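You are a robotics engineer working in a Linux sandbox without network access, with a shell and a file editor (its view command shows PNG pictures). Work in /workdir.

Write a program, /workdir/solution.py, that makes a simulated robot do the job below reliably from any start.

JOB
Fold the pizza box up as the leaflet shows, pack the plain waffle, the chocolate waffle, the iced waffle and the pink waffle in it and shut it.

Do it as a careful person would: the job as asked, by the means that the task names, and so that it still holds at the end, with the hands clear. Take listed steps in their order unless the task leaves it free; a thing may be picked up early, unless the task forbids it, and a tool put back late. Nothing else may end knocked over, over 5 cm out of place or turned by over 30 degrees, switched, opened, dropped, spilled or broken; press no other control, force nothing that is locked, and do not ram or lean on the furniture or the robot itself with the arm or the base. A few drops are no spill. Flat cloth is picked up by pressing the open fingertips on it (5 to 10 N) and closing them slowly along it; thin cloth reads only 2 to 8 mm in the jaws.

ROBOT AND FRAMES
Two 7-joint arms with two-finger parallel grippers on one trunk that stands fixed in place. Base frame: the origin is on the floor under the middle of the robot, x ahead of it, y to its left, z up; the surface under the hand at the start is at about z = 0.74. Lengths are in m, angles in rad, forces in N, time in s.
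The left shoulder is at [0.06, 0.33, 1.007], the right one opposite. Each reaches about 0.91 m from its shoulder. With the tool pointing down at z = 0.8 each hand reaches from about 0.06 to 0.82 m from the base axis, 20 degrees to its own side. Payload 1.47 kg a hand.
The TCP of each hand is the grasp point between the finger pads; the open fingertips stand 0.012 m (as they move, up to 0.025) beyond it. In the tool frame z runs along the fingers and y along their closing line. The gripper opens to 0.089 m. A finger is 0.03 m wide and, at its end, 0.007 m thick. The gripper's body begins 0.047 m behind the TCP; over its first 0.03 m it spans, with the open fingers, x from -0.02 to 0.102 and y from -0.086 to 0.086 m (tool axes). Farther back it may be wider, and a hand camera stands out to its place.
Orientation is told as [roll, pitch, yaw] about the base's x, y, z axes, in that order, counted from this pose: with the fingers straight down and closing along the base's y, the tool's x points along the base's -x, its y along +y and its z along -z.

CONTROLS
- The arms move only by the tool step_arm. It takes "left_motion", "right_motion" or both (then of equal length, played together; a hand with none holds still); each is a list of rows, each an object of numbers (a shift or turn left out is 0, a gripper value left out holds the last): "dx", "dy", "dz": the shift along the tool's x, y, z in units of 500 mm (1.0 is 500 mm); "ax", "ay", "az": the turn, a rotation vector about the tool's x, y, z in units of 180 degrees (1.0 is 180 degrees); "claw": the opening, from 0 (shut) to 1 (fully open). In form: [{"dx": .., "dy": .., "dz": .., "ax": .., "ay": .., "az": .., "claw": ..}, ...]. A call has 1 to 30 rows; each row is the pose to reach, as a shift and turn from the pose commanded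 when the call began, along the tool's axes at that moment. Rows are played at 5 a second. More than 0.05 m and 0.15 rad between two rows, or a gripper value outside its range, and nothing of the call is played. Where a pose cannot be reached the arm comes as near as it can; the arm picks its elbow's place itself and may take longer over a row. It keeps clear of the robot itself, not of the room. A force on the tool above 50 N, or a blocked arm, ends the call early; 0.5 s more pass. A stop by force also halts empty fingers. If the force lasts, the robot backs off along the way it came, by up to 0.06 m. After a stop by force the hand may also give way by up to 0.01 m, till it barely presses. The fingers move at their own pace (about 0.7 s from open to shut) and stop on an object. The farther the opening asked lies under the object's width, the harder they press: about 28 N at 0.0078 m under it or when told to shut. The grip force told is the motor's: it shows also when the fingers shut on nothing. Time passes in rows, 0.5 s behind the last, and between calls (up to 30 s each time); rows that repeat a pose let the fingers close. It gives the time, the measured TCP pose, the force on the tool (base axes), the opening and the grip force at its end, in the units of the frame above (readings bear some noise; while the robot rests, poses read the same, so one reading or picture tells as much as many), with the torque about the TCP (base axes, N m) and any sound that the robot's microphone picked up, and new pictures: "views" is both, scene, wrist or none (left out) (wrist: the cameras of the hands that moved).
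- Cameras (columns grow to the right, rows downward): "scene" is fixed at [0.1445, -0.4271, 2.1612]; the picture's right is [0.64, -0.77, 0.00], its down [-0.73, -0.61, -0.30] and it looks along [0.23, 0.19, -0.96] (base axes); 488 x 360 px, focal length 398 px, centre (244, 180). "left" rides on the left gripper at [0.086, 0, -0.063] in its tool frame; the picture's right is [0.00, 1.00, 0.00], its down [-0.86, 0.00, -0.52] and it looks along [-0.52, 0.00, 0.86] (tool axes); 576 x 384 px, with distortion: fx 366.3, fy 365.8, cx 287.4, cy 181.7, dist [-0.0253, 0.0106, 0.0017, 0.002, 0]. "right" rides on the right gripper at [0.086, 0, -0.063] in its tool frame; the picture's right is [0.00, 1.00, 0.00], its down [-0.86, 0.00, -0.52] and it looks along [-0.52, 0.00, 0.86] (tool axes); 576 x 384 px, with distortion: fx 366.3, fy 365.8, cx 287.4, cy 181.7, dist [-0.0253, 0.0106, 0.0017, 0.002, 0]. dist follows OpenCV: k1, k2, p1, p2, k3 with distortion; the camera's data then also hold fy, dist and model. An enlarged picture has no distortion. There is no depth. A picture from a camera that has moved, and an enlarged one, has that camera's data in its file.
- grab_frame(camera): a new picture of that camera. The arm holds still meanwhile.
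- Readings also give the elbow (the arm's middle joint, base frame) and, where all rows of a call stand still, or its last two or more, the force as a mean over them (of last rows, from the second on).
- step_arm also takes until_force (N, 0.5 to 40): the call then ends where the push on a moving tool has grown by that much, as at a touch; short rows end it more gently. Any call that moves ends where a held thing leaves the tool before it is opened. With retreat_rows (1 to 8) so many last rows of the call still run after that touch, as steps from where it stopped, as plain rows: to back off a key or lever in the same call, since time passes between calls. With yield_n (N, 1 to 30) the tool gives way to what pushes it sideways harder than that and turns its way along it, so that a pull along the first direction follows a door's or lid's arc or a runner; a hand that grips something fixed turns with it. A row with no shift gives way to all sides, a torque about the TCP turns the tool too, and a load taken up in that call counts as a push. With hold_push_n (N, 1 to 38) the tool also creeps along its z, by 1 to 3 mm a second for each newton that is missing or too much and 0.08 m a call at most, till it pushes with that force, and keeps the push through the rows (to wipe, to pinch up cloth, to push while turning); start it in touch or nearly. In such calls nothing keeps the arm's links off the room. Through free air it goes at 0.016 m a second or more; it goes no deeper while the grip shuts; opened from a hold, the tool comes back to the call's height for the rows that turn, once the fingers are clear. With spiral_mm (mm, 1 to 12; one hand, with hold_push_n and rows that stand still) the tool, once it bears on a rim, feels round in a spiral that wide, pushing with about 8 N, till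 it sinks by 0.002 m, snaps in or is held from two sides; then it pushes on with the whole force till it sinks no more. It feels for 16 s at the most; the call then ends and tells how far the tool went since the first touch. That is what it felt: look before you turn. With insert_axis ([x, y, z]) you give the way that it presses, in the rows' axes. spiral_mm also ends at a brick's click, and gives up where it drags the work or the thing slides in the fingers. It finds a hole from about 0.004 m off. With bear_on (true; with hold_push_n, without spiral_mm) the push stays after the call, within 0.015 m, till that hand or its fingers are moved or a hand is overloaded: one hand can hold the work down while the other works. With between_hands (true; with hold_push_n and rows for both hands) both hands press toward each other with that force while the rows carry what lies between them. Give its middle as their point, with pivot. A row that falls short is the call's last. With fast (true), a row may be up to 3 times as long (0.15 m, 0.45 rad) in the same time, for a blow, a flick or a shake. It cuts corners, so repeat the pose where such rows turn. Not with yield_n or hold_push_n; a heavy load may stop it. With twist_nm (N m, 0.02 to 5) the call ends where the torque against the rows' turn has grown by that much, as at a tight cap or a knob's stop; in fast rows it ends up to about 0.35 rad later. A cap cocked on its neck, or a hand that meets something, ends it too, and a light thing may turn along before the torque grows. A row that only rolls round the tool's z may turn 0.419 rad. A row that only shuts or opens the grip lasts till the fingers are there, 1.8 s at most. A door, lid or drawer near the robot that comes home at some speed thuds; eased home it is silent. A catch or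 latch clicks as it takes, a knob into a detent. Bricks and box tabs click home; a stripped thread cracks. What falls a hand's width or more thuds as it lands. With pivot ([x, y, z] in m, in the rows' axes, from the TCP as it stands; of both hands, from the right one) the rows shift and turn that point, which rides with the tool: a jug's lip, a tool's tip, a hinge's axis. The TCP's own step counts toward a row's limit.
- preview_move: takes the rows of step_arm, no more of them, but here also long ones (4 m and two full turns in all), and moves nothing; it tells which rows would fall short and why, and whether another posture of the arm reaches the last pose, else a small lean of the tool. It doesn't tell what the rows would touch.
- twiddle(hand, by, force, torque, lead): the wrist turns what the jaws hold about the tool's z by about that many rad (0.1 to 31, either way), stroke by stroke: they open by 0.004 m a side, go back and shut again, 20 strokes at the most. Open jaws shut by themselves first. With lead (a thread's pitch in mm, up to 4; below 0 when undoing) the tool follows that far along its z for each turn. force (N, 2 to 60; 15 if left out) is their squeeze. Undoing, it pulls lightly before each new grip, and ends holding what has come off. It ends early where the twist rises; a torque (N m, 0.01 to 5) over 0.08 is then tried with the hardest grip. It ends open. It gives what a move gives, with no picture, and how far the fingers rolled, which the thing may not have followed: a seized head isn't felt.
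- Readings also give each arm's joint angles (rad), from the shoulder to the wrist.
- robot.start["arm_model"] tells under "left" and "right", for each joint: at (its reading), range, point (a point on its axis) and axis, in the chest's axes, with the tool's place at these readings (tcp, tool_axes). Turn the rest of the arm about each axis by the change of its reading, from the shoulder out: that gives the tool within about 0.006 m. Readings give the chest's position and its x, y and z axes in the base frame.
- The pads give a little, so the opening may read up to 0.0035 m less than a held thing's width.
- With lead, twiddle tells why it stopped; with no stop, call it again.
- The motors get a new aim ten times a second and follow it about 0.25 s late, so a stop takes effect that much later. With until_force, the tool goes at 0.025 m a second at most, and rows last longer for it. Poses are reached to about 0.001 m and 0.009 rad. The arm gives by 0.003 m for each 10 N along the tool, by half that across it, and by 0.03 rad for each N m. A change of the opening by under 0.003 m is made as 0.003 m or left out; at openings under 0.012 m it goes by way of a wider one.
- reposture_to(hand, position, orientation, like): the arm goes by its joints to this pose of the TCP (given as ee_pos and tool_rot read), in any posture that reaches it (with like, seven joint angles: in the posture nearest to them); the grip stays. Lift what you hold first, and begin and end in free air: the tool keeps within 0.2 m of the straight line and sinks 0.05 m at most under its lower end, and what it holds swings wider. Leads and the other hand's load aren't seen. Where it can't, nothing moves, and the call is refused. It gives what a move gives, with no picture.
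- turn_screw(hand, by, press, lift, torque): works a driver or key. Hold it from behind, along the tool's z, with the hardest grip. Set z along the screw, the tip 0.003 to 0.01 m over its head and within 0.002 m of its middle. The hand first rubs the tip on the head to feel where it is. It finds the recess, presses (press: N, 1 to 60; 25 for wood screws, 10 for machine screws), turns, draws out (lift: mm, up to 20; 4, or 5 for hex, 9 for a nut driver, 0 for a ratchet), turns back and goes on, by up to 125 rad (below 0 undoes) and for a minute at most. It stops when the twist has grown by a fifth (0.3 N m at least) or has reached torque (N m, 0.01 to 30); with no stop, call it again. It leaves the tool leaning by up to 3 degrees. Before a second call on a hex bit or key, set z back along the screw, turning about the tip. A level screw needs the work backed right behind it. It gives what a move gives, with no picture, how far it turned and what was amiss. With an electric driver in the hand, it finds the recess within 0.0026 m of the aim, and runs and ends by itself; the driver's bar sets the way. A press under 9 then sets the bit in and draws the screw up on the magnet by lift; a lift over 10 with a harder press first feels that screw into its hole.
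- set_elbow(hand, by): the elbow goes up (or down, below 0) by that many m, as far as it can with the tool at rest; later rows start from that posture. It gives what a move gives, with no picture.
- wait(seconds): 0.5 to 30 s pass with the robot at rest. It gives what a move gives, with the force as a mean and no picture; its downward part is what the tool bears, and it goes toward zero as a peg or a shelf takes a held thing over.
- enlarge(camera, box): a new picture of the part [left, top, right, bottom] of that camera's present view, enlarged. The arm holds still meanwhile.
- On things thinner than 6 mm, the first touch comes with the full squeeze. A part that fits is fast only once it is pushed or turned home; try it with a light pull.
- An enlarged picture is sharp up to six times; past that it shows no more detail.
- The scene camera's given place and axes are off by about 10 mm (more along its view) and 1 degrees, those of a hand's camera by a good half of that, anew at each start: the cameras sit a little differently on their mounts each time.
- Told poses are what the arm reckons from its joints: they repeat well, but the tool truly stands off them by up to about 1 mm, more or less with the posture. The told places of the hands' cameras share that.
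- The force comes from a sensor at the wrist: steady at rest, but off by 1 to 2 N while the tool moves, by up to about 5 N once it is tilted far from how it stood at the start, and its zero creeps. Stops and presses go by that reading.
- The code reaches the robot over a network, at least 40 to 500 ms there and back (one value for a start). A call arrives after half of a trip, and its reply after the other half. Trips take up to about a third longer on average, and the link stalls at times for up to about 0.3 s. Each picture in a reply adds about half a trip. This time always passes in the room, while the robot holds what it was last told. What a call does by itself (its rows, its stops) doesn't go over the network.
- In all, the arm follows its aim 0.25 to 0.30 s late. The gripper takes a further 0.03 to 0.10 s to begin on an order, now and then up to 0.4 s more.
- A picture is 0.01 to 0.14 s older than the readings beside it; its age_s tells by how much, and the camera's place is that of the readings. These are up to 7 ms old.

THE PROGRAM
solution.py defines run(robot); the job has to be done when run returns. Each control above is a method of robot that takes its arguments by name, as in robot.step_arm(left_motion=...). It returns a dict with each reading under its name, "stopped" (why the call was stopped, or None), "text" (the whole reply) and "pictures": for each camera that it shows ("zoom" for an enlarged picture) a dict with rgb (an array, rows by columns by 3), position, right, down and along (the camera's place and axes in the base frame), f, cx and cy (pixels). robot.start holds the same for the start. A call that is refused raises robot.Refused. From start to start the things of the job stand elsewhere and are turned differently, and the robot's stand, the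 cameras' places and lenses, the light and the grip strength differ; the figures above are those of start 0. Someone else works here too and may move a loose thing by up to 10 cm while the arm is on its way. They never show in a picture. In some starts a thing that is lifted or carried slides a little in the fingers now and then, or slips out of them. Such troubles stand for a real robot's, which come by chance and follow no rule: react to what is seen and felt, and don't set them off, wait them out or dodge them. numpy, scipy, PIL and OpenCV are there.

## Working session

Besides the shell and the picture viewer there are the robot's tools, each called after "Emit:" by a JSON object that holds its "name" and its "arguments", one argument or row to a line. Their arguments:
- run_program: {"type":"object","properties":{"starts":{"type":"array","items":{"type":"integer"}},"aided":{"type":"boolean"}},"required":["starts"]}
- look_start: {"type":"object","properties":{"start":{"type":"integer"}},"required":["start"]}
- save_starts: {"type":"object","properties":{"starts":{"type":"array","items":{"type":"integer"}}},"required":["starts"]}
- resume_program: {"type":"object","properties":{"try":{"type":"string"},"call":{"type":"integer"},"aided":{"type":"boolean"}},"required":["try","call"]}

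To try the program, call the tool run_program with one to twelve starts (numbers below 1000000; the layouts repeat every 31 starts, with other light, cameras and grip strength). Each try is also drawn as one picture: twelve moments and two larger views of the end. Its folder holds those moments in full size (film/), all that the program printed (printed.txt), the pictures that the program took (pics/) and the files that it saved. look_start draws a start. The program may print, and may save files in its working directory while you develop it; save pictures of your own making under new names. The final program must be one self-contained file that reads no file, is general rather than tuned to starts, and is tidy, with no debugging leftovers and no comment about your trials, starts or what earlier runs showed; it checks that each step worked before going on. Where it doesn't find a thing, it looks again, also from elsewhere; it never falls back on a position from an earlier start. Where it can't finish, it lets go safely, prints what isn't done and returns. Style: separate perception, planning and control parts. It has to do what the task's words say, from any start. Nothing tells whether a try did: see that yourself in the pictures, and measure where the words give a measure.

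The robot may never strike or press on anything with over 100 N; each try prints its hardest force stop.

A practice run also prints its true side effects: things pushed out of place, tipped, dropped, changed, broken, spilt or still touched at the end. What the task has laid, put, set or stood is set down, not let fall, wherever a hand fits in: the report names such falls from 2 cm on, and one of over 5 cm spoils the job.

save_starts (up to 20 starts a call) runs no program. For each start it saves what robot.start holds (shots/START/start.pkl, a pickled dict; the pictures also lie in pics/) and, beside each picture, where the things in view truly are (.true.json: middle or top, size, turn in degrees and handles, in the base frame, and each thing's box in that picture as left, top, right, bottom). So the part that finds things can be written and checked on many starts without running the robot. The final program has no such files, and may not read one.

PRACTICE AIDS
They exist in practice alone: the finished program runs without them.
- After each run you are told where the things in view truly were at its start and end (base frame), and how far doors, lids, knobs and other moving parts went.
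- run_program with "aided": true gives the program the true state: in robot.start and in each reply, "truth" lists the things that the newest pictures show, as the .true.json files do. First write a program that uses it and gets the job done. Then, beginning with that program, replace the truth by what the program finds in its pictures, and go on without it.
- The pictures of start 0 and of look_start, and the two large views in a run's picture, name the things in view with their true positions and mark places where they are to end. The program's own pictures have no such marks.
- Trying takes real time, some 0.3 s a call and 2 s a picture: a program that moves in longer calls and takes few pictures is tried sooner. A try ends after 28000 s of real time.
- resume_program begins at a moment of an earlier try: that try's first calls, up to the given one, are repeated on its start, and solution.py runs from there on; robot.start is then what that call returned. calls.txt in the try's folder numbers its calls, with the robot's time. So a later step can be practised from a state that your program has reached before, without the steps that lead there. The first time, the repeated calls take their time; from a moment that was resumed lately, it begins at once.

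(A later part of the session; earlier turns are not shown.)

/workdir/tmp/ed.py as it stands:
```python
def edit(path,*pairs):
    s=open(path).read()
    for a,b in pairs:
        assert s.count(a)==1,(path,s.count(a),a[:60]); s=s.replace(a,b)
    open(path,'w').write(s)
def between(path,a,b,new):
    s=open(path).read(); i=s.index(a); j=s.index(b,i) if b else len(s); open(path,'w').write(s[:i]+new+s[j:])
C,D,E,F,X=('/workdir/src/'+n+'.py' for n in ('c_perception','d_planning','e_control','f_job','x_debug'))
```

```bash
cd /workdir; ls; wc -l src/*.py; cat tmp/e11.py; diff -r tmp/src_0915 src | head -80
```

```text
__pycache__
b.sh
dev
last.sh
mk.sh
pics
runs
short.sh
shots
solution.py
src
start0
tmp
   158 src/a_geometry.py
   100 src/b_model.py
   427 src/c_perception.py
   604 src/d_planning.py
   238 src/e_control.py
   409 src/f_job.py
    29 src/t_survey.py
   110 src/x_debug.py
  2075 total
exec(open('tmp/ed.py').read())
edit(C,('def on_pockets(view, frame, height, box):\n    """Shifts the frame by whole pockets to where it has one at every place.','def on_pockets(view, name, frame, height, box):\n    """Shifts the frame by whole pockets to where it has one at every place, with the right colour in its middle rows.'),
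('''    windows = [np.s_''','''    coated = view.nearest_tint(means(colours), WAFFLES) == WAFFLES.index(name)
    windows = [np.s_'''),
('''clearness[window].mean() + clearness[window].mean(axis=0).min())''','''clearness[window].mean() + clearness[window].mean(axis=0).min() + coated[window][:, 1:4].mean())'''),
('on_pockets(view, on_ribs','on_pockets(view, name, on_ribs'))
edit(E,('''        reached = 0
        for hand, poses in rows.items():''','''        reached = 1
        for hand, poses in rows.items():'''))
diff -r tmp/src_0915/c_perception.py src/c_perception.py
305,306c305,306
< def on_pockets(view, frame, height, box):
<     """Shifts the frame by whole pockets to where it has one at every place.
---
> def on_pockets(view, name, frame, height, box):
>     """Shifts the frame by whole pockets to where it has one at every place, with the right colour in its middle rows.
318a319
>     coated = view.nearest_tint(means(colours), WAFFLES) == WAFFLES.index(name)
320c321
<     best = max(windows, key=lambda window: clearness[window].mean() + clearness[window].mean(axis=0).min())
---
>     best = max(windows, key=lambda window: clearness[window].mean() + clearness[window].mean(axis=0).min() + coated[window][:, 1:4].mean())
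343c344
<     frame, clearness, share, colour = on_pockets(view, on_ribs(view, frame, height, np.arange(-6, 6.1, 2)), height, box)
---
>     frame, clearness, share, colour = on_pockets(view, name, on_ribs(view, frame, height, np.arange(-6, 6.1, 2)), height, box)
diff -r tmp/src_0915/e_control.py src/e_control.py
224c224
<         reached = 0
---
>         reached = 1
```

```bash
cd /workdir; cat src/c_perception.py
```

```text
# ====================================================================== perception

@dataclass
class Calibration:
    """What is known of a camera: its mounting error (a shift and a turn in its own axes), and how it shows the wood."""
    mount: np.ndarray = field(default_factory=lambda: np.zeros(6))
    wood_colour: np.ndarray = field(default_factory=lambda: vec(164, 84, 62))


class View:
    """A picture and its camera."""
    # Against the table's wood, as logarithms: green over red, blue over green, brightness.
    TINTS = {"wood": (0, 0, 0), "plain": (0.24, -0.58, 0.03), "chocolate": (0.2, -0.03, -0.84), "iced": (0.57, 0.12, 0.67),
             "pink": (0.12, 0.23, 0.35), "board": (0.52, 0.14, -0.23), "card": (0.4, -0.22, 0.41), "finger": (0.55, 0.2, -1.2)}

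    def __init__(self, camera, picture, calibration):
        self.camera, self.calibration = camera, calibration
        self.rgb = np.asarray(picture["rgb"], np.float32)
        self.told_place = np.array(picture["position"]) * 1000
        self.told_axes = Rotation.from_matrix(np.column_stack([picture[key] for key in ("right", "down", "along")])).as_matrix()
        self.focal = vec(picture["f"], picture.get("fy", picture["f"]))
        self.centre = vec(picture["cx"], picture["cy"]) - 0.5
        self.lens = picture.get("dist", np.zeros(5))
        red, green, blue = np.moveaxis(cv2.GaussianBlur(self.rgb, (0, 0), 0.8) + 1, 2, 0)
        self.wood = (green < 0.62 * red) & (green > 0.25 * red) & (blue > 0.55 * green) & (blue < green) & (red > 40)
        self.card = (green > 0.63 * red) & (green < 0.93 * red) & (blue > 0.42 * green) & (blue < 0.76 * green) & (red > 55)
        self.dark = np.maximum(red, green) < 55
        if self.wood.mean() > 0.15:
            calibration.wood_colour = np.median(self.rgb[self.wood], axis=0)
        self.wood_colour = calibration.wood_colour

    def project(self, points, mount=None):
        """The pixels of points in the robot's frame; far outside the picture for those out of sight."""
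        mount = self.calibration.mount if mount is None else mount
        seen = ((points - self.told_place) @ self.told_axes - mount[:3]) @ turn_by(mount[3:])
        depth = np.maximum(seen[..., 2], 1.0)
        x, y = np.clip(seen[..., 0] / depth, -3, 3), np.clip(seen[..., 1] / depth, -3, 3)
        k1, k2, p1, p2, k3 = self.lens
        square = np.minimum(x * x + y * y, 1.5)
        radial = 1 + square * (k1 + square * (k2 + square * k3))
        bent = np.stack([x * radial + 2 * p1 * x * y + p2 * (square + 2 * x * x),
                         y * radial + 2 * p2 * x * y + p1 * (square + 2 * y * y)], axis=-1)
        return bent * self.focal + self.centre

    def inside(self, pixels, margin=0):
        size = vec(*self.rgb.shape[1::-1])
        return np.all((pixels >= margin) & (pixels <= size - 1 - margin), axis=-1)

    @staticmethod
    def sample(image, pixels):
        """The image's values at an array of pixels (rows, columns, 2); zero outside."""
        return cv2.remap(image.astype(np.float32), pixels.astype(np.float32), None, cv2.INTER_LINEAR)

    def silhouette(self, polygons):
        mask = np.zeros(self.rgb.shape[:2], np.uint8)
        for polygon in polygons:
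            cv2.fillPoly(mask, [np.round(self.project(polygon) * 16).astype(np.int32)], 1, shift=4)
        return mask

    def cardness(self):
        """A mix of the colours that is zero on the wood and on grey, and grows with the share of card."""
        weights = np.cross(self.wood_colour, np.ones(3))
        return self.rgb @ (weights / weights[1]).astype(np.float32)

    def nearest_tint(self, colours, names):
        """For each colour, the number of the name whose tint is most like it."""
        red, green, blue = np.moveaxis(np.log((colours + 8) / (self.wood_colour + 8)), -1, 0)
        tint = np.stack([green - red, blue - green, (red + green + blue) / 3], axis=-1)
        return np.argmin([np.linalg.norm((tint - self.TINTS[name]) * (1, 1, 0.35), axis=-1) for name in names], axis=0)

    def tints(self, grid, height):
        """For each known tint, the cells of a level plane that show it."""
        pixels = self.project(grid.points(height))
        colours = cv2.GaussianBlur(self.sample(cv2.GaussianBlur(self.rgb, (0, 0), 1), pixels), (0, 0), 3 / grid.cell)
        nearest = self.nearest_tint(colours, self.TINTS)
        return {name: (nearest == i) & self.inside(pixels) for i, name in enumerate(self.TINTS)}

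    def relief(self, grid, height):
        """The fine light and shade on a level plane, scaled to its own contrast."""
        def blurred(image, width):
            return cv2.GaussianBlur(image, (0, 0), width / grid.cell)

        level = np.log(self.sample(self.rgb.mean(axis=2), self.project(grid.points(height))) + 8)
        detail = blurred(level, 1) - blurred(level, 5)
        return detail / np.sqrt(blurred(detail ** 2, 5) + 0.03 ** 2)


@dataclass(frozen=True)
class Grid:
    """Square cells on a level plane: rows along x, columns along y."""
    x: float
    y: float
    rows: int
    columns: int
    cell: float

    @classmethod
    def around(cls, point, reach, cell):
        count = int(2 * reach / cell) + 1
        return cls(point[0] - reach, point[1] - reach, count, count, cell)

    def points(self, height=0.0):
        rows, columns = np.mgrid[:self.rows, :self.columns]
        return np.dstack([self.x + rows * self.cell, self.y + columns * self.cell, np.full(rows.shape, TABLE_Z + height)])

    def index(self, points):
        return (points[..., :2] - (self.x, self.y)) / self.cell

    def lookup(self, image, points):
        rows, columns = np.moveaxis(np.round(self.index(points)).astype(int), -1, 0)
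        return image[np.clip(rows, 0, self.rows - 1), np.clip(columns, 0, self.columns - 1)]

    def mask(self, polygons):
        mask = np.zeros((self.rows, self.columns), np.uint8)
        for polygon in polygons:
            cv2.fillPoly(mask, [np.round(self.index(polygon)[:, ::-1] * 16).astype(np.int32)], 1, shift=4)
        return mask


TABLE_GRID = Grid(100.0, -950.0, 276, 426, 4.0)


def best_match(grid, layers, pattern, reach, turns, within=np.inf):
    """The frame in which the stamps `pattern(grid, frame)` agree best with the layers, and the share that agrees.

    With `within`, only frames that near to the grid's middle count.
    """
    stamp_grid = Grid.around(ZERO, round(reach / grid.cell) * grid.cell, grid.cell)
    cells = grid.points()
    allowed = np.linalg.norm(cells - cells.mean(axis=(0, 1)), axis=2) <= within
    best = (-np.inf, None)
    for turn in turns:
        stamps = np.array(pattern(stamp_grid, Frame(0, 0, turn)), np.float32)
        score = sum(cv2.filter2D(layer.astype(np.float32), -1, stamp, borderType=cv2.BORDER_CONSTANT) for layer, stamp in zip(layers, stamps))
        score = np.where(allowed, score / stamps.clip(0).sum(), -np.inf)
        place = np.unravel_index(np.argmax(score), score.shape)
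        if score[place] > best[0]:
            best = (score[place], Frame(*cells[place][:2], turn))
    return best[1], best[0]


def search_box(views, folds, turns):
    """Roughly where the box is, from the patch that it covers on the table."""
    evidence = np.zeros((TABLE_GRID.rows, TABLE_GRID.columns), np.float32)
    for view in views:
        pixels = view.project(TABLE_GRID.points())
        evidence += view.sample(view.card, pixels) - view.sample(view.wood, pixels)
    polygons = faces(folds)

    def pattern(grid, frame):
        mask = grid.mask([frame.outer(polygon) for polygon in polygons])
        return [1.7 * mask - 0.7 * ndimage.binary_dilation(mask, iterations=10)]

    return best_match(TABLE_GRID, [np.clip(evidence, -1, 1)], pattern, 460, turns)


class Rim:
    """Points of the box's outline in one view, and where the picture shows them."""
    SAMPLES = {name: along_outline(panel.outline, 5.0) for name, panel in PANELS.items()}

    def __init__(self, view, frame, folds, search):
        self.view = view
        placed = placements(folds)
        mask = view.silhouette([frame.outer(polygon) for polygon in faces(folds)])
        found = [self._outer_points(name, frame, placed[name], mask, side) for name in PANELS for side in (1, -1)]
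        self.names, self.flat, pixels, self.normals = (np.concatenate(part) for part in zip(*found))
        self.expected = self.names
        shift, clear = self._edges(pixels, search) if len(pixels) else (np.zeros(0), np.zeros(0, bool))
        self.targets = (pixels + self.normals * shift[:, None])[clear]
        self.names, self.flat, self.normals = self.names[clear], self.flat[clear], self.normals[clear]

    def _outer_points(self, name, frame, placement, mask, side):
        def shown(flat):
            return self.view.project(frame.outer(flat @ placement[0].T + placement[1]))

        points, directions = self.SAMPLES[name]
        under, over = at_height(points, 0), at_height(points, CARD)
        tangents = shown(at_height(points + directions, CARD)) - shown(over)
        normals = side * tangents[:, ::-1] * (1, -1) / (np.linalg.norm(tangents, axis=1, keepdims=True) + 1e-9)
        flat = np.where((((shown(over) - shown(under)) * normals).sum(axis=1) > 0)[:, None], over, under)
        pixels = shown(flat)
        covered = self.view.sample(mask, pixels[:, None] + normals[:, None] * vec(-3, 1.8, 5)[:, None])
        keep = (covered[:, 0] > 0.9) & (covered[:, 1] < 0.4) & (covered[:, 2] < 0.1) & self.view.inside(pixels, 8)
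        return np.full(keep.sum(), name, object), flat[keep], pixels[keep], normals[keep]

    def _edges(self, pixels, search):
        """How far along each normal the card ends, and whether that edge is clear to see."""
        view, gap = self.view, 6
        offsets = np.arange(-search - gap / 2, search + gap / 2 + 0.1, 0.5)
        path = pixels[:, None] + self.normals[:, None] * offsets[:, None]
        level = view.sample(view.cardness(), path)
        card = view.sample(view.card, path)
        backdrop = view.sample(~view.card & ~view.dark, path)
        inner, outer = level[:, :-2 * gap], level[:, 2 * gap:]
        clear = (card[:, :-2 * gap] > 0.5) & (backdrop[:, 2 * gap:] > 0.5) & (inner > 1.8 * outer)
        slope = level[:, gap - 2:-gap - 2] - level[:, gap + 2:2 - gap]
        best = np.argmax(slope * clear * (1 - 0.3 * np.abs(offsets[gap:-gap]) / search), axis=1)
        rows = np.arange(len(pixels))
        window = level[rows[:, None], best[:, None] + np.arange(2 * gap + 1)]
        share = np.clip((window - window[:, -1:]) / np.maximum(window[:, :1] - window[:, -1:], 1e-3), 0, 1)
        return offsets[best] + 0.5 * (share.sum(axis=1) - 0.5), clear[rows, best]

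    def misses(self, frame, placed, mount):
        points = np.empty_like(self.flat)
        for name in set(self.names):
            own = self.names == name
            points[own] = self.flat[own] @ placed[name][0].T + placed[name][1]
        return ((self.view.project(frame.outer(points), mount) - self.targets) * self.normals).sum(axis=1)


@dataclass(frozen=True)
class Sighting:
    """Where the box stands, how it is folded, and how well that fits the pictures."""
    frame: Frame
    folds: dict
    agreement: float = 0.0


def fit_box(views, frame, folds, loose=(), cameras=(), searches=(14, 7, 3, 2)):
    """Fits the box's outline to the views: its frame, the `loose` creases and the mounts of `cameras`."""
    calibrations, expected = {view.camera: view.calibration for view in views}, dict(folds)
    spread = np.r_[50, 50, 10, np.full(len(loose), 8.0), np.tile(vec(6, 6, 8, 0.7, 0.7, 0.7), len(cameras))]
    prior = np.r_[frame.x, frame.y, frame.turn, [expected.get(name, 0.0) for name in loose], np.zeros(6 * len(cameras))]
    values = np.r_[prior[:3 + len(loose)], np.ravel([calibrations[camera].mount for camera in cameras])]

    def unpack(values):
        mounts = dict(zip(cameras, values[3 + len(loose):].reshape(-1, 6)))
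        return Frame(*values[:3]), {**expected, **dict(zip(loose, values[3:]))}, mounts

    def misses(values):
        frame, folds, mounts = unpack(values)
        placed = placements(folds)
        return np.concatenate([rim.misses(frame, placed, mounts.get(rim.view.camera)) for rim in rims])

    for search in searches:
        frame, folds, _ = unpack(values)
        rims = [Rim(view, frame, folds, search) for view in views]
        for _ in range(4):
            miss = misses(values)
            slopes = np.column_stack([(misses(values + step) - miss) * 1e3 for step in np.diag(spread * 1e-3)])
            weights = 0.25 / (1 + (miss / (0.25 * search)) ** 2) ** 2
            normal = slopes.T @ (slopes * weights[:, None]) + np.eye(len(values))
            values = values - spread * np.linalg.solve(normal, slopes.T @ (weights * miss) + (values - prior) / spread)
        for camera, mount in unpack(values)[2].items():
            calibrations[camera].mount = mount
    agreement = (np.abs(misses(values)) < 1.2).sum() / max(150, sum(len(rim.expected) for rim in rims))
    return Sighting(*unpack(values)[:2], agreement)


def likeliest(views, sightings):
    """Of several sightings, the one whose outline takes in the most card and the least else; the earlier, if in doubt."""
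    worth = {"card": 1.0, "plain": 1.0, "chocolate": 0.0, "finger": 0.0, "board": -0.3, "iced": -0.5, "pink": -0.5, "wood": -1.0}
    weights = [vec(*worth.values())[view.nearest_tint(cv2.GaussianBlur(view.rgb, (0, 0), 1), worth)] * ~view.dark for view in views]

    def score(seen):
        polygons = [seen.frame.outer(polygon) for polygon in faces(seen.folds)]
        return sum((view.silhouette(polygons) * weight).sum() for view, weight in zip(views, weights))

    return sightings[int(np.argmax([score(seen) - 3 * rank for rank, seen in enumerate(sightings)]))]


def rib_stamp(grid, frame):
    """The light and shade of a waffle's top."""
    places = frame.inner(grid.points())[..., :2]
    on_top = np.all(np.abs(places) < vec(WAFFLE_WIDTH, WAFFLE_LENGTH) / 2 - 1, axis=2)
    return -np.cos(2 * np.pi * places / POCKET_PITCH).sum(axis=2) * on_top


def waffle_masks(name, grid, frame):
    """The cells of a waffle's coated part, of its bare end and of a ring around it."""
    whole, end, around = (grid.mask([frame.outer(rectangle(*size))]).astype(float) for size in (
        (WAFFLE_WIDTH, WAFFLE_LENGTH), (WAFFLE_WIDTH, 18, 30), (WAFFLE_WIDTH + 24, WAFFLE_LENGTH + 24)))
    bare = whole * end * (name != "plain")
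    return whole - bare, bare, around - whole


@dataclass(frozen=True)
class Waffle:
    """Where a waffle lies, how high its underside is over the table, and the view in which that was seen."""
    frame: Frame
    floor: float
    view: View = None

    def propped(self, floor):
        """Where it is if it lies at that height instead, on the same line of sight."""
        sight = self.view.told_place - self.frame.outer(UP * (self.floor + WAFFLE_HEIGHT))
        return Waffle(Frame(*(self.frame.origin + sight * (floor - self.floor) / sight[2])[:2], self.frame.turn), floor)


def in_sight(view, points, box):
    """Which points lie in the picture, and not behind a wall of the box."""
    def in_box(points):
        return np.abs(box.inner(points)[..., :2] + (0, 3)).max(axis=-1) < 100

    at_rim = points + (view.told_place - points) * (TABLE_Z + WALL + 2 - points[..., 2:]).clip(0) / (view.told_place[2] - points[..., 2:])
    return view.inside(view.project(points)) & (in_box(at_rim) == in_box(points))


def on_ribs(view, frame, height, turns):
    """The frame nearby that lies best on the ribs."""
    grid = Grid.around(frame.origin, 62, 1.0)
    return best_match(grid, [view.relief(grid, height)], lambda grid, frame: [rib_stamp(grid, frame)], 48, frame.turn + turns, within=7)[0]


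def on_pockets(view, name, frame, height, box):
    """Shifts the frame by whole pockets to where it has one at every place, with the right colour in its middle rows.

    Also gives how clearly those show, the share of them that is in sight, and the colour of the middle rows.
    """
    def means(values):
        return values.reshape(5, 8, 9, 8, -1).mean(axis=(1, 3))

    phases = np.moveaxis(np.mgrid[-20:20, -36:36] + 0.5, 0, 2) / 8
    points = frame.outer(phases * POCKET_PITCH @ np.eye(2, 3) + UP * height)
    colours = view.sample(cv2.GaussianBlur(view.rgb, (0, 0), 0.8), view.project(points))
    depth = means(-np.log(colours.mean(axis=2, keepdims=True) + 8) * np.cos(2 * np.pi * phases)).min(axis=2)
    shown = means(in_sight(view, points, box))[..., 0]
    clearness = np.where(shown > 0.7, np.clip(depth / 0.06, 0, 1), 0.6)
    coated = view.nearest_tint(means(colours), WAFFLES) == WAFFLES.index(name)
    windows = [np.s_[u:u + 3, v:v + 5] for u in range(3) for v in range(5)]
    best = max(windows, key=lambda window: clearness[window].mean() + clearness[window].mean(axis=0).min() + coated[window][:, 1:4].mean())
    shift = vec(best[0].start - 1, best[1].start - 2) * POCKET_PITCH
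    return frame.place(Frame(*shift, 0)), clearness[best].mean(), shown[best].mean(), means(colours)[best][:, 1:4].mean(axis=(0, 1))


def find_waffle(view, name, near, reach, box, floor=None):
    """The waffle, if the view shows all of it, with its colour and its pockets, within `reach` of `near`."""
    def pattern(grid, frame):
        coated, bare, ring = waffle_masks(name, grid, frame)
        return [coated, -bare - 0.6 * ring, bare, -coated - bare, rib_stamp(grid, frame)]

    grid, height = Grid.around(near, reach + 60, 2.0), WAFFLE_HEIGHT + (CARD if floor is None else floor)
    shown = in_sight(view, grid.points(height), box)
    tints = {key: cells & shown for key, cells in view.tints(grid, height - 3).items()}
    coat = tints[name] | (tints["board"] | tints["finger"]) & (name == "chocolate")
    ground = (tints["wood"] | tints["card"] | tints["board"]) & ~coat
    frame, _ = best_match(grid, [coat, tints[name], tints["plain"], ground, view.relief(grid, height) * shown], pattern, 66,
                          range(0, 180 if name == "plain" else 360, 5))
    if floor is None:
        ring = waffle_masks(name, grid, frame)[2] > 0
        on_table = tints["wood"][ring].sum() > tints["board"][ring].sum()
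        floor = CARD if np.abs(box.inner(frame.origin)).max() < HALF_WIDTH else 0.0 if on_table else BOARD_HEIGHT
    height = floor + WAFFLE_HEIGHT
    frame, clearness, share, colour = on_pockets(view, name, on_ribs(view, frame, height, np.arange(-6, 6.1, 2)), height, box)
    if clearness < 0.38 or share < 0.85 or WAFFLES[view.nearest_tint(colour, WAFFLES)] != name:
        return None
    return Waffle(on_ribs(view, frame, height, np.arange(-2, 2.1, 1)), floor, view)


def drift(waffle, view):
    """How far along its length the waffle has gone between the view that it was found in and this one."""
    def strip(view, reach):
        u, v = np.mgrid[-18:19, -reach:reach + 1]
        pixels = view.project(waffle.frame.outer(np.dstack([u, v, np.full(u.shape, waffle.floor + WAFFLE_HEIGHT)])))
        level = np.log(view.sample(cv2.GaussianBlur(view.rgb, (0, 0), 1.5), pixels) + 8)
        grey = level.mean(axis=2)
        return np.dstack([grey - cv2.GaussianBlur(grey, (0, 0), 8), 1.5 * (level - grey[..., None])]), view.inside(pixels).all(axis=0)

    def likeness(shift):
        part = slice(shift + 40, shift + 141)
        both = shown_before & shown_now[part]
        if both.sum() < 35:
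            return -1.0
        a, b = (values - values.mean(axis=(0, 1)) for values in (before[:, both], now[:, part][:, both]))
        return (a * b).sum() / (np.linalg.norm(a) * np.linalg.norm(b) + 1e-9)

    (before, shown_before), (now, shown_now) = strip(waffle.view, 50), strip(view, 90)
    return max(sorted(range(-40, 41), key=abs), key=likeness)


class Room:
    """The table and what else stands on it, as signed distances on TABLE_GRID."""

    def __init__(self, views, box):
        grid = TABLE_GRID
        ahead = grid.points()[..., 0]
        wood, top = np.zeros((2, *ahead.shape), bool)
        for view in views:
            shown = (view.sample(view.wood, view.project(grid.points())) > 0.5) & ~view.tints(grid, 0)["board"]
            shown = ndimage.binary_opening(shown, iterations=2)
            may_be_table_front = (view.told_place[0] < ahead) & (ahead < 470)
            wood, top = wood | shown, top | shown & ~may_be_table_front
        blank = ndimage.binary_dilation(grid.mask([box.frame.outer(polygon) for polygon in faces(box.folds)]), iterations=2)
        parts, _ = ndimage.label(wood | blank)
        wood &= parts == grid.lookup(parts, box.frame.origin)
        cells = grid.points()[wood & top][:, :2].astype(np.float32)
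        table = grid.mask([cv2.convexHull(cells)[:, 0]]) > 0
        self.right_end = float(cells[:, 1].min())
        self.within_table = -self._distance(table)
        self.board, self.board_match = self.search_board(views, grid)
        self.place_board(self.board)
        patches, _ = ndimage.label(ndimage.binary_opening(
            table & ~wood & ~blank & (self.from_board > 22) & (ahead > cells[:, 0].min() + 150), iterations=4))
        tall = (patches > 0) & (np.bincount(patches.ravel())[patches] > (120 / grid.cell) ** 2)
        self.from_stand = self._distance(np.maximum.accumulate(tall, axis=0))

    @staticmethod
    def search_board(views, grid):
        """The waffles' board: a dark grey rectangle with wood around it."""
        tints = [view.tints(grid, BOARD_HEIGHT) for view in views]
        grey, wood = (np.clip(sum(tint[name].astype(int) - tint[other] for tint in tints), 0, 1)
                      for name, other in (("board", "wood"), ("wood", "board")))

        def pattern(grid, frame):
            inner, whole, around = (grid.mask([frame.outer(rectangle(BOARD_WIDTH + more, BOARD_LENGTH + more))]).astype(float)
                                    for more in (-40, 0, 40))
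            return [2 * whole - inner - around, around - 2 * whole]

        return best_match(grid, [grey, wood], pattern, 192, range(0, 180, 4))

    def place_board(self, frame):
        self.board = frame
        self.from_board = self._distance(TABLE_GRID.mask([frame.outer(rectangle(BOARD_WIDTH, BOARD_LENGTH))]) > 0)

    def clearance(self, points):
        """How far each point stays from the board with its waffles, from the leaning stand and from the table's right end."""
        height = points[..., 2] - TABLE_Z
        return np.minimum.reduce([np.maximum(TABLE_GRID.lookup(self.from_board, points), height - 30) - 8,
                                  TABLE_GRID.lookup(self.from_stand, points) + 0.45 * height - 15, points[..., 1] - self.right_end - 15])

    @staticmethod
    def _distance(mask):
        if not mask.any():
            return np.full(mask.shape, 1000.0)
        return (ndimage.distance_transform_edt(~mask) - ndimage.distance_transform_edt(mask)) * TABLE_GRID.cell
```

```bash
cd /workdir; cat src/f_job.py
```

```text
# ============================================================================= job

class Job:
    """Folds, packs and shuts the box, looking before and after every step."""
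    ATTEMPTS = 6
    BRACE = 0.65
    HOVER = 70.0
    CARRY = 70.0
    ASKEW = 25.0
    SHUT, AJAR = 6.0, 35.0

    def __init__(self, robot):
        self.arms = Arms(robot)
        self.cameras = {camera: Calibration() for camera in (*HANDS, "scene")}
        self.start_views = [View(camera, picture, self.cameras[camera]) for camera, picture in robot.start["pictures"].items()]
        self.folds, self.waffles, self.packed = {}, {}, set()
        self.misses, self.regrips = Counter(), Counter()
        self.box = self.room = self.arranger = None
        self.holding = False

    # ---- looking

    def view(self, camera):
        return View(camera, self.arms.picture(camera), self.cameras[camera])

    def travel(self, **goals):
        self.arms.travel(goals, max(polygon[:, 2].max() for polygon in faces(self.folds)) + 60)
        for hand in goals:
            self.arms.unwind(hand)

    def survey(self):
        """Finds the blank, calibrates the cameras on it and maps the table."""
        views = self.start_views
        for hand in ("right", "left"):
            self.arms.jump(hand, resting(hand))
        views.append(self.view("scene"))
        for left, right in (((420, 150), (420, -420)), ((720, 150), (720, -330)), ((600, 330), (560, -680))):
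            self.travel(left=viewing(vec(480, 200, TABLE_Z + 520), vec(*left, TABLE_Z), U),
                        right=viewing(vec(480, -380, TABLE_Z + 520), vec(*right, TABLE_Z), U))
            views += [self.view(hand) for hand in HANDS]
        views.append(self.view("scene"))
        self.travel(**{hand: resting(hand) for hand in HANDS})
        middle = search_box(views[3:], {}, range(-48, 49, 4))[0].outer(vec(0, -30, 0))
        for hand in HANDS:
            bearing = angle_of(middle - SHOULDER[hand])
            for roll, height in ((-70, 400), (0, 280), (70, 400)):
                with suppress(Shortfall):
                    self.travel(**{hand: watching(hand, middle, vec(*heading(bearing + roll), 0), height)})
                views.append(self.view(hand))
            self.travel(**{hand: resting(hand)})
        views.append(self.view("scene"))
        sighting = fit_box(views, search_box(views[-7:], {}, range(-48, 49, 4))[0], {}, (), tuple(self.cameras), (16, 10, 5, 3, 2))
        if sighting.agreement < 0.4:
            raise Trouble("the blank wasn't found")
        self.box, self.room = sighting.frame, Room(views, sighting)
        arrangers = [Arranger(self.room, [*order, PACKING, SHUTTING]) for order in ORDERS]
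        self.arranger = min(arrangers, key=lambda arranger: arranger.outlook(self.box))

    def locate(self, views):
        """Fits the box anew, and searches the table for it if it isn't where it was."""
        sighting = fit_box(views, self.box, self.folds, tuple(self.folds))
        if sighting.agreement < 0.35:
            found = search_box(views + [self.view("scene")], self.folds, self.box.turn + np.arange(-48, 49, 4))[0]
            elsewhere = fit_box(views, found, self.folds, tuple(self.folds))
            sighting = elsewhere if elsewhere.agreement > max(sighting.agreement, 0.15) + 0.03 else sighting
        if sighting.agreement < 0.08:
            raise Trouble("the box isn't to be seen")
        moved = self.box.apart(sighting.frame)[0]
        self.set_box(sighting.frame)
        return moved

    def set_box(self, frame):
        """Notes the box's new place; what lies in it has gone along."""
        self.waffles.update({name: Waffle(frame.place(waffle.frame.within(self.box)), CARD)
                             for name, waffle in self.waffles.items() if waffle.floor == CARD})
        self.box = frame

    def overlooking(self, hand, v):
        """The hand's camera over the box, on its own side of `v`."""
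        return watching(hand, self.box.outer(vec(-10, v + SIDE[hand] * 60, 0)), self.box.axes @ U, aside=self.box.axes @ V * SIDE[hand] * 80)

    def overlook(self, hand, v):
        """A view from over the box, or from as near to there as the arm gets."""
        with suppress(Shortfall):
            self.travel(**{hand: self.overlooking(hand, v)})
        return self.view(hand)

    # ---- placing and folding the box

    def release(self, *hands):
        self.arms.move({hand: [self.arms.way[hand].lifted(1), self.arms.way[hand].lifted(7)] for hand in hands}, 5)
        self.arms.move({hand: [self.arms.way[hand].lifted(self.HOVER)] for hand in hands}, 30)

    def slide(self, hold, frames):
        """Slides the box through the frames, with the hands that the hold names."""
        def opened(way):
            return way if way.force.any() else way.but(gap=36.0)

        def dragging(ways):
            friction = -0.3 * ways[0].force[2] * unit(ways[-1].point - ways[0].point + UP * 5) * (1, 1, 0)
            return [way.but(force=way.force + friction) for way in ways[1:]] + ways[-1:]

        paths = {hand: [frame.carry(way) for frame in frames] for hand, way in hold.items()}
        self.travel(**{hand: opened(paths[hand][0]).lifted(self.HOVER) if hand in paths else resting(hand) for hand in HANDS})
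        for hand, ways in paths.items():
            self.arms.press(hand, opened(ways[0]))
        self.arms.move({hand: ways[:1] for hand, ways in paths.items()}, rest=2)
        self.arms.move({hand: dragging(ways) for hand, ways in paths.items()}, 12)
        self.set_box(frames[-1])
        self.arms.move({hand: [opened(ways[-1])] for hand, ways in paths.items()}, rest=1)
        self.release(*paths)
        if "left" in paths:
            self.travel(left=resting("left"))
        self.locate([self.overlook("right", 0)])

    def arrange(self, stage, leave=False):
        """Brings the box to where the coming steps have room; with `leave`, to another such place."""
        for attempt in range(self.ATTEMPTS):
            drag = self.arranger.drag(stage, self.box, self.folds, leave and not attempt)
            if not drag:
                return
            self.slide(*drag)

    def pin_down(self, step):
        """Brings the worker's camera over the box and has the other hand press the box on the table."""
        worker, holder = step.worker, OTHER[step.worker]
        hover = self.box.carry(step.grip).lifted(self.HOVER)
        try:
            self.travel(**{worker: self.overlooking(worker, step.grip.point[1]), holder: hover})
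            view = self.view(worker)
        except Shortfall:
            self.travel(**{worker: resting(worker), holder: hover})
            view = self.overlook(worker, step.grip.point[1])
        if self.locate([view]) > 12:
            raise Trouble("the box has been moved")
        grip = self.arms.press(holder, self.box.carry(step.grip))
        self.locate([self.view(worker)])
        return grip

    def play(self, step, grip=None):
        """Plays a step's strokes; a hand that holds the box braces against the other's push."""
        started, correction = set(), ZERO
        for stroke in step.strokes:
            ways = {hand: [self.box.carry(way).shifted(correction) for way in own] for hand, own in stroke.ways.items()}
            for hand in set(ways) - started:
                self.travel(**{hand: ways[hand][0]})
                started.add(hand)
            pushes = [way.force * (1, 1, 0) for own in ways.values() for way in own]
            if grip:
                ways[OTHER[step.worker]] = [grip.but(force=stroke.pinning * grip.force - self.BRACE * push) for push in pushes]
            self.arms.move(ways, stroke.step, push=3, rest=int(np.any(pushes)))
            if stroke.feels_edge:
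                correction = self.arms.overshoot(step.worker, ways[step.worker][-1])
            if stroke.feels_card and self.arms.measured(step.worker).gap < CARD / 3:
                raise Trouble("the flap isn't in the jaws")

    def took(self, step):
        """Tells whether the creases now stand as the step should leave them."""
        views = [self.overlook(step.worker, -200 if "back wall" in step.result else step.grip.point[1])]
        name, wanted = next(iter(step.result.items()))
        done = {**self.folds, **step.result}
        self.folds, before = done, self.folds
        self.locate(views)
        guesses = [{**done, name: angle} for angle in sorted(range(-45 if "ear" in name else 0, 136, 5), key=lambda angle: abs(angle - wanted))]
        angle = likeliest(views, [Sighting(self.box, folds) for folds in guesses]).folds[name]
        if self.arms.clicks < step.clicks or angle < 0.6 * wanted:
            self.folds = before
            return False
        return True

    def fold(self, stage):
        plain_form, self.arms.clicks = self.arranger.stages[stage][0], 0
        for attempt in range(self.ATTEMPTS):
            try:
                if attempt and plain_form.settles and self.took(plain_form):
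                    return
                self.arrange(stage, leave=attempt in (2, 4))
                step = self.arranger.form(stage, self.box)
                grip = self.pin_down(step)
                self.folds = {**dict.fromkeys(step.result, 0), **self.folds}
                self.play(step, grip)
                self.release(OTHER[step.worker])
                if self.took(step):
                    return
            except Trouble as trouble:
                self.recover(trouble)
        raise Trouble(f"the {plain_form.name} won't fold")

    def let_go(self):
        """Takes the load off both hands, sets down what they hold, opens them and lifts them clear."""
        with suppress(Trouble):
            if self.holding:
                way = self.arms.way["left"]
                self.arms.move({"left": [way.lifted(TABLE_Z + 3 - way.point[2])]}, 4, until_force=2.5)
        self.holding = False
        for hand in HANDS:
            way = self.arms.way[hand]
            opened = way.lifted(0 if way.gap else 12).but(gap=min(max(way.gap + 10, 30), FULL_GAP))
            if way.point[2] < TABLE_Z + 250:
                with suppress(Trouble):
                    self.arms.move({hand: [way.lifted(0), opened.but(gap=way.gap), opened, opened, opened, opened.lifted(self.HOVER)]}, 15)
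            elif CARD / 3 < self.arms.measured(hand).gap - way.gap:
                with suppress(Trouble):
                    self.arms.move({hand: [way.lifted(0).but(gap=FULL_GAP)]}, rest=5)
        for hand in HANDS:
            try:
                self.travel(**{hand: resting(hand)})
            except Trouble:
                with suppress(Trouble, self.arms.robot.Refused):
                    self.arms.jump(hand, resting(hand))

    def recover(self, trouble):
        print(f"trying again: {trouble}")
        self.let_go()
        self.locate([self.overlook("right", -30)])

    # ---- packing and shutting

    def find(self, names):
        """Looks for the waffles where the first was last seen, then over the board, the box and the table around."""
        board, box = self.room.board.origin, self.box.origin
        missing = list(names)
        last = [self.waffles[name].frame.origin for name in names[:1] if name in self.waffles]
        for point in last + [board, box, (board + box) / 2, board - U * 200, board + V * 150, board + U * 120, box + V * 200]:
            top = unit((point - SHOULDER["left"]) * (1, 1, 0))
            with suppress(Shortfall):
                self.travel(left=watching("left", point - top * 30, top, 330, gap=FULL_GAP))
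            view = self.view("left")
            seen = {name: find_waffle(view, name, point, 220, self.box) for name in missing}
            self.waffles.update({name: waffle for name, waffle in seen.items() if waffle})
            missing = [name for name in missing if not seen[name]]
            if not missing:
                return
        for name in missing:
            if name == names[0] or name not in self.waffles:
                raise Trouble(f"the {name} waffle isn't to be seen")

    def hover(self, waffle, lean, flip, endwise):
        self.travel(left=waffle.frame.carry(grasp(waffle.floor, lean, flip, endwise)).lifted(self.HOVER).but(gap=FULL_GAP))

    def lies_as_thought(self, name, lean, flip, endwise):
        """Hovers over the waffle, notes exactly where it lies and tells whether it was thought to lie there."""
        waffle = self.waffles[name]
        self.hover(waffle, lean, flip, endwise)
        seen = find_waffle(self.view("left"), name, waffle.frame.origin, 30, self.box, waffle.floor)
        turn = seen and wrap(seen.frame.turn - waffle.frame.turn, 180)
        as_thought = seen and seen.frame.apart(waffle.frame)[0] < 11 and abs(turn) < 12
        if not seen or not as_thought and waffle.floor != CARD:
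            self.misses[name] += 1
            raise Trouble(f"the {name} waffle isn't where it was")
        self.misses[name] = 0
        self.waffles[name] = replace(seen, frame=replace(seen.frame, turn=waffle.frame.turn + turn))
        return as_thought

    def take(self, name, carry):
        """Grips the waffle softly and lifts it; gives the way in which it was gripped. One that lies askew is taken by feel."""
        waffle = self.waffles[name]
        askew = waffle.floor == self.ASKEW
        floor, spread, above = (BOARD_HEIGHT, 2 * Packer.APPROACH, 60) if askew else (waffle.floor, Packer.APPROACH, 24)
        grip = waffle.frame.carry(grasp(floor, carry.lean, carry.flip, carry.endwise))
        opened = grip.but(gap=min(grip.gap + spread, FULL_GAP))
        self.arms.move({"left": [opened.lifted(above)]}, 20)
        if self.arms.move({"left": [opened]}, 2, until_force=3):
            rise = self.arms.way["left"].tcp[2] - grip.tcp[2]
            if rise > BOARD_HEIGHT and not askew:
                raise Trouble(f"a finger met something beside the {name} waffle")
            grip = grip.but(tip=grip.tip - grip.axes.T @ UP * (rise + 1.5))
        for squeeze in (-2, 1.5, 5, 8.2) if askew else (5, 8.2):
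            held = grip.but(gap=grip.gap - squeeze)
            self.arms.move({"left": [held]}, rest=2)
            if self.arms.squeeze("left") > 1.5:
                break
        if not askew and self.regrips[name] < 2 and abs(drift(waffle, self.view("left"))) > 7:
            self.regrips[name] += 1
            raise Trouble(f"the {name} waffle isn't held by its middle")
        self.holding = True
        self.arms.move({"left": [held.lifted(10), held.lifted(self.CARRY - floor)]}, 12)
        self.check_held(name)
        return held

    def check_held(self, name):
        if self.arms.squeeze("left") < 0.5:
            self.holding = False
            raise Trouble(f"the {name} waffle isn't in the fingers")

    def bring(self, name, carry, held):
        """Carries the waffle over its goal, which follows the box; gives that goal and the way that sets it down there."""
        goal = carry.goal
        slot = goal.frame.within(self.box)
        for _ in range(self.ATTEMPTS):
            way = goal.frame.carry(grasp(goal.floor, carry.lean, -1, carry.endwise)).but(tip=held.tip, gap=held.gap)
            self.arms.travel({"left": way.lifted(self.CARRY - goal.floor)}, 0)
            self.check_held(name)
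            if self.locate([self.view("right")]) < 6 or goal.floor != CARD:
                return goal, way
            goal = Waffle(self.box.place(slot), CARD)
        raise Trouble("the box doesn't stand still")

    def set_down(self, name, way, width):
        """Lowers the waffle till it is borne and lets it go; tells whether it came down all the way."""
        touched = self.arms.move({"left": [way.lifted(-1)]}, 3, until_force=2.5)
        self.check_held(name)
        if touched and self.arms.way["left"].tcp[2] > way.tcp[2] + WAFFLE_HEIGHT - 2:
            self.arms.move({"left": [way.lifted(self.CARRY)]}, 10)
            return False
        opened = self.arms.way["left"].but(gap=min(width + Packer.RELEASE, FULL_GAP))
        self.arms.move({"left": [opened]}, rest=2)
        self.holding = False
        self.arms.move({"left": [opened.lifted(25), opened.lifted(self.HOVER)]}, 10)
        return True

    def carry_over(self, name, carry):
        """Takes the waffle to the carry's goal, or back to where it was if something is in the way there."""
        width = WAFFLE_LENGTH if carry.endwise else WAFFLE_WIDTH
        held = self.take(name, carry)
        goal, way = self.bring(name, carry, held)
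        if not self.set_down(name, way, width):
            self.arms.travel({"left": held.lifted(self.CARRY)}, 0)
            self.set_down(name, held, width)
            raise Trouble(f"the {name} waffle met something on its way down")
        self.waffles[name] = goal

    def lay_flat(self, name):
        """Brings a waffle that rests on a wall or on another one to a free spot on the table."""
        self.misses[name] = 0
        self.find([name])
        self.waffles[name] = self.waffles[name].propped(self.ASKEW)
        carry = Packer(self.room, self.box, self.waffles).relay(name)
        self.hover(self.waffles[name], carry.lean, carry.flip, carry.endwise)
        self.carry_over(name, carry)
        self.find([name])

    def pack_next(self, waiting, turn):
        """Packs the first of the waiting waffles, or brings it to where it can be taken better."""
        name = waiting[0]
        if self.misses[name] > 1:
            self.lay_flat(name)
        self.arrange(len(FOLDING))
        self.locate([self.overlook("right", -110)])
        packer = Packer(self.room, self.box, self.waffles)
        carry = packer.plan(waiting, turn)[1] or packer.relay(name)
        if self.lies_as_thought(name, carry.lean, carry.flip, carry.endwise):
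            self.carry_over(name, carry)
            if self.lies_as_thought(name, carry.lean, -1, carry.endwise) and carry.goal.floor == CARD:
                self.packed.add(name)

    def pack(self):
        self.arrange(len(FOLDING))
        self.locate([self.overlook("right", -110)])
        self.find(WAFFLES)
        turn = min((0, 90), key=lambda turn: Packer(self.room, self.box, self.waffles).plan(WAFFLES, turn)[0])
        unsure = False
        for _ in range(self.ATTEMPTS * len(WAFFLES)):
            waiting = [name for name in WAFFLES if name not in self.packed]
            if not waiting:
                return
            try:
                if unsure:
                    self.find(waiting)
                unsure = False
                self.pack_next(waiting, turn)
            except Trouble as trouble:
                self.recover(trouble)
                unsure = True
        raise Trouble("not all the waffles are packed")

    def lid_opening(self):
        """How far the lid stands open, as seen from both hands."""
        with suppress(Shortfall):
            self.travel(left=self.overlooking("left", 0), right=self.overlooking("right", -110))
        views = [self.view(hand) for hand in HANDS]
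        sightings = [fit_box(views, self.box, {**self.folds, **state}, tuple(state)) for state in LID_STATES]
        seen = likeliest(views, sightings)
        self.set_box(seen.frame)
        self.folds = seen.folds
        return 180 - seen.folds["back wall"] - seen.folds["lid"]

    def shut(self):
        stage = len(FOLDING) + 1
        self.arrange(stage)
        for _ in range(self.ATTEMPTS):
            try:
                opening = self.lid_opening()
                if opening < self.SHUT and self.folds["flap"] > 50:
                    return
                step = self.arranger.form(stage, self.box)
                if opening < self.AJAR:
                    step = replace(step, strokes=step.strokes[TUCKING_FROM:])
                self.travel(left=self.box.carry(step.strokes[0].ways["left"][0]))
                if self.locate([self.view("right")]) > 12:
                    raise Trouble("the box has been moved")
                self.play(step)
            except Trouble as trouble:
                print(f"trying again: {trouble}")
                self.let_go()
        raise Trouble("the lid won't shut")


def run(robot):
    job = Job(robot)
    try:
        job.survey()
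        for stage in range(len(FOLDING)):
            job.fold(stage)
        job.pack()
        job.shut()
    except Trouble as trouble:
        print(f"not done: {trouble}")
    job.let_go()
```

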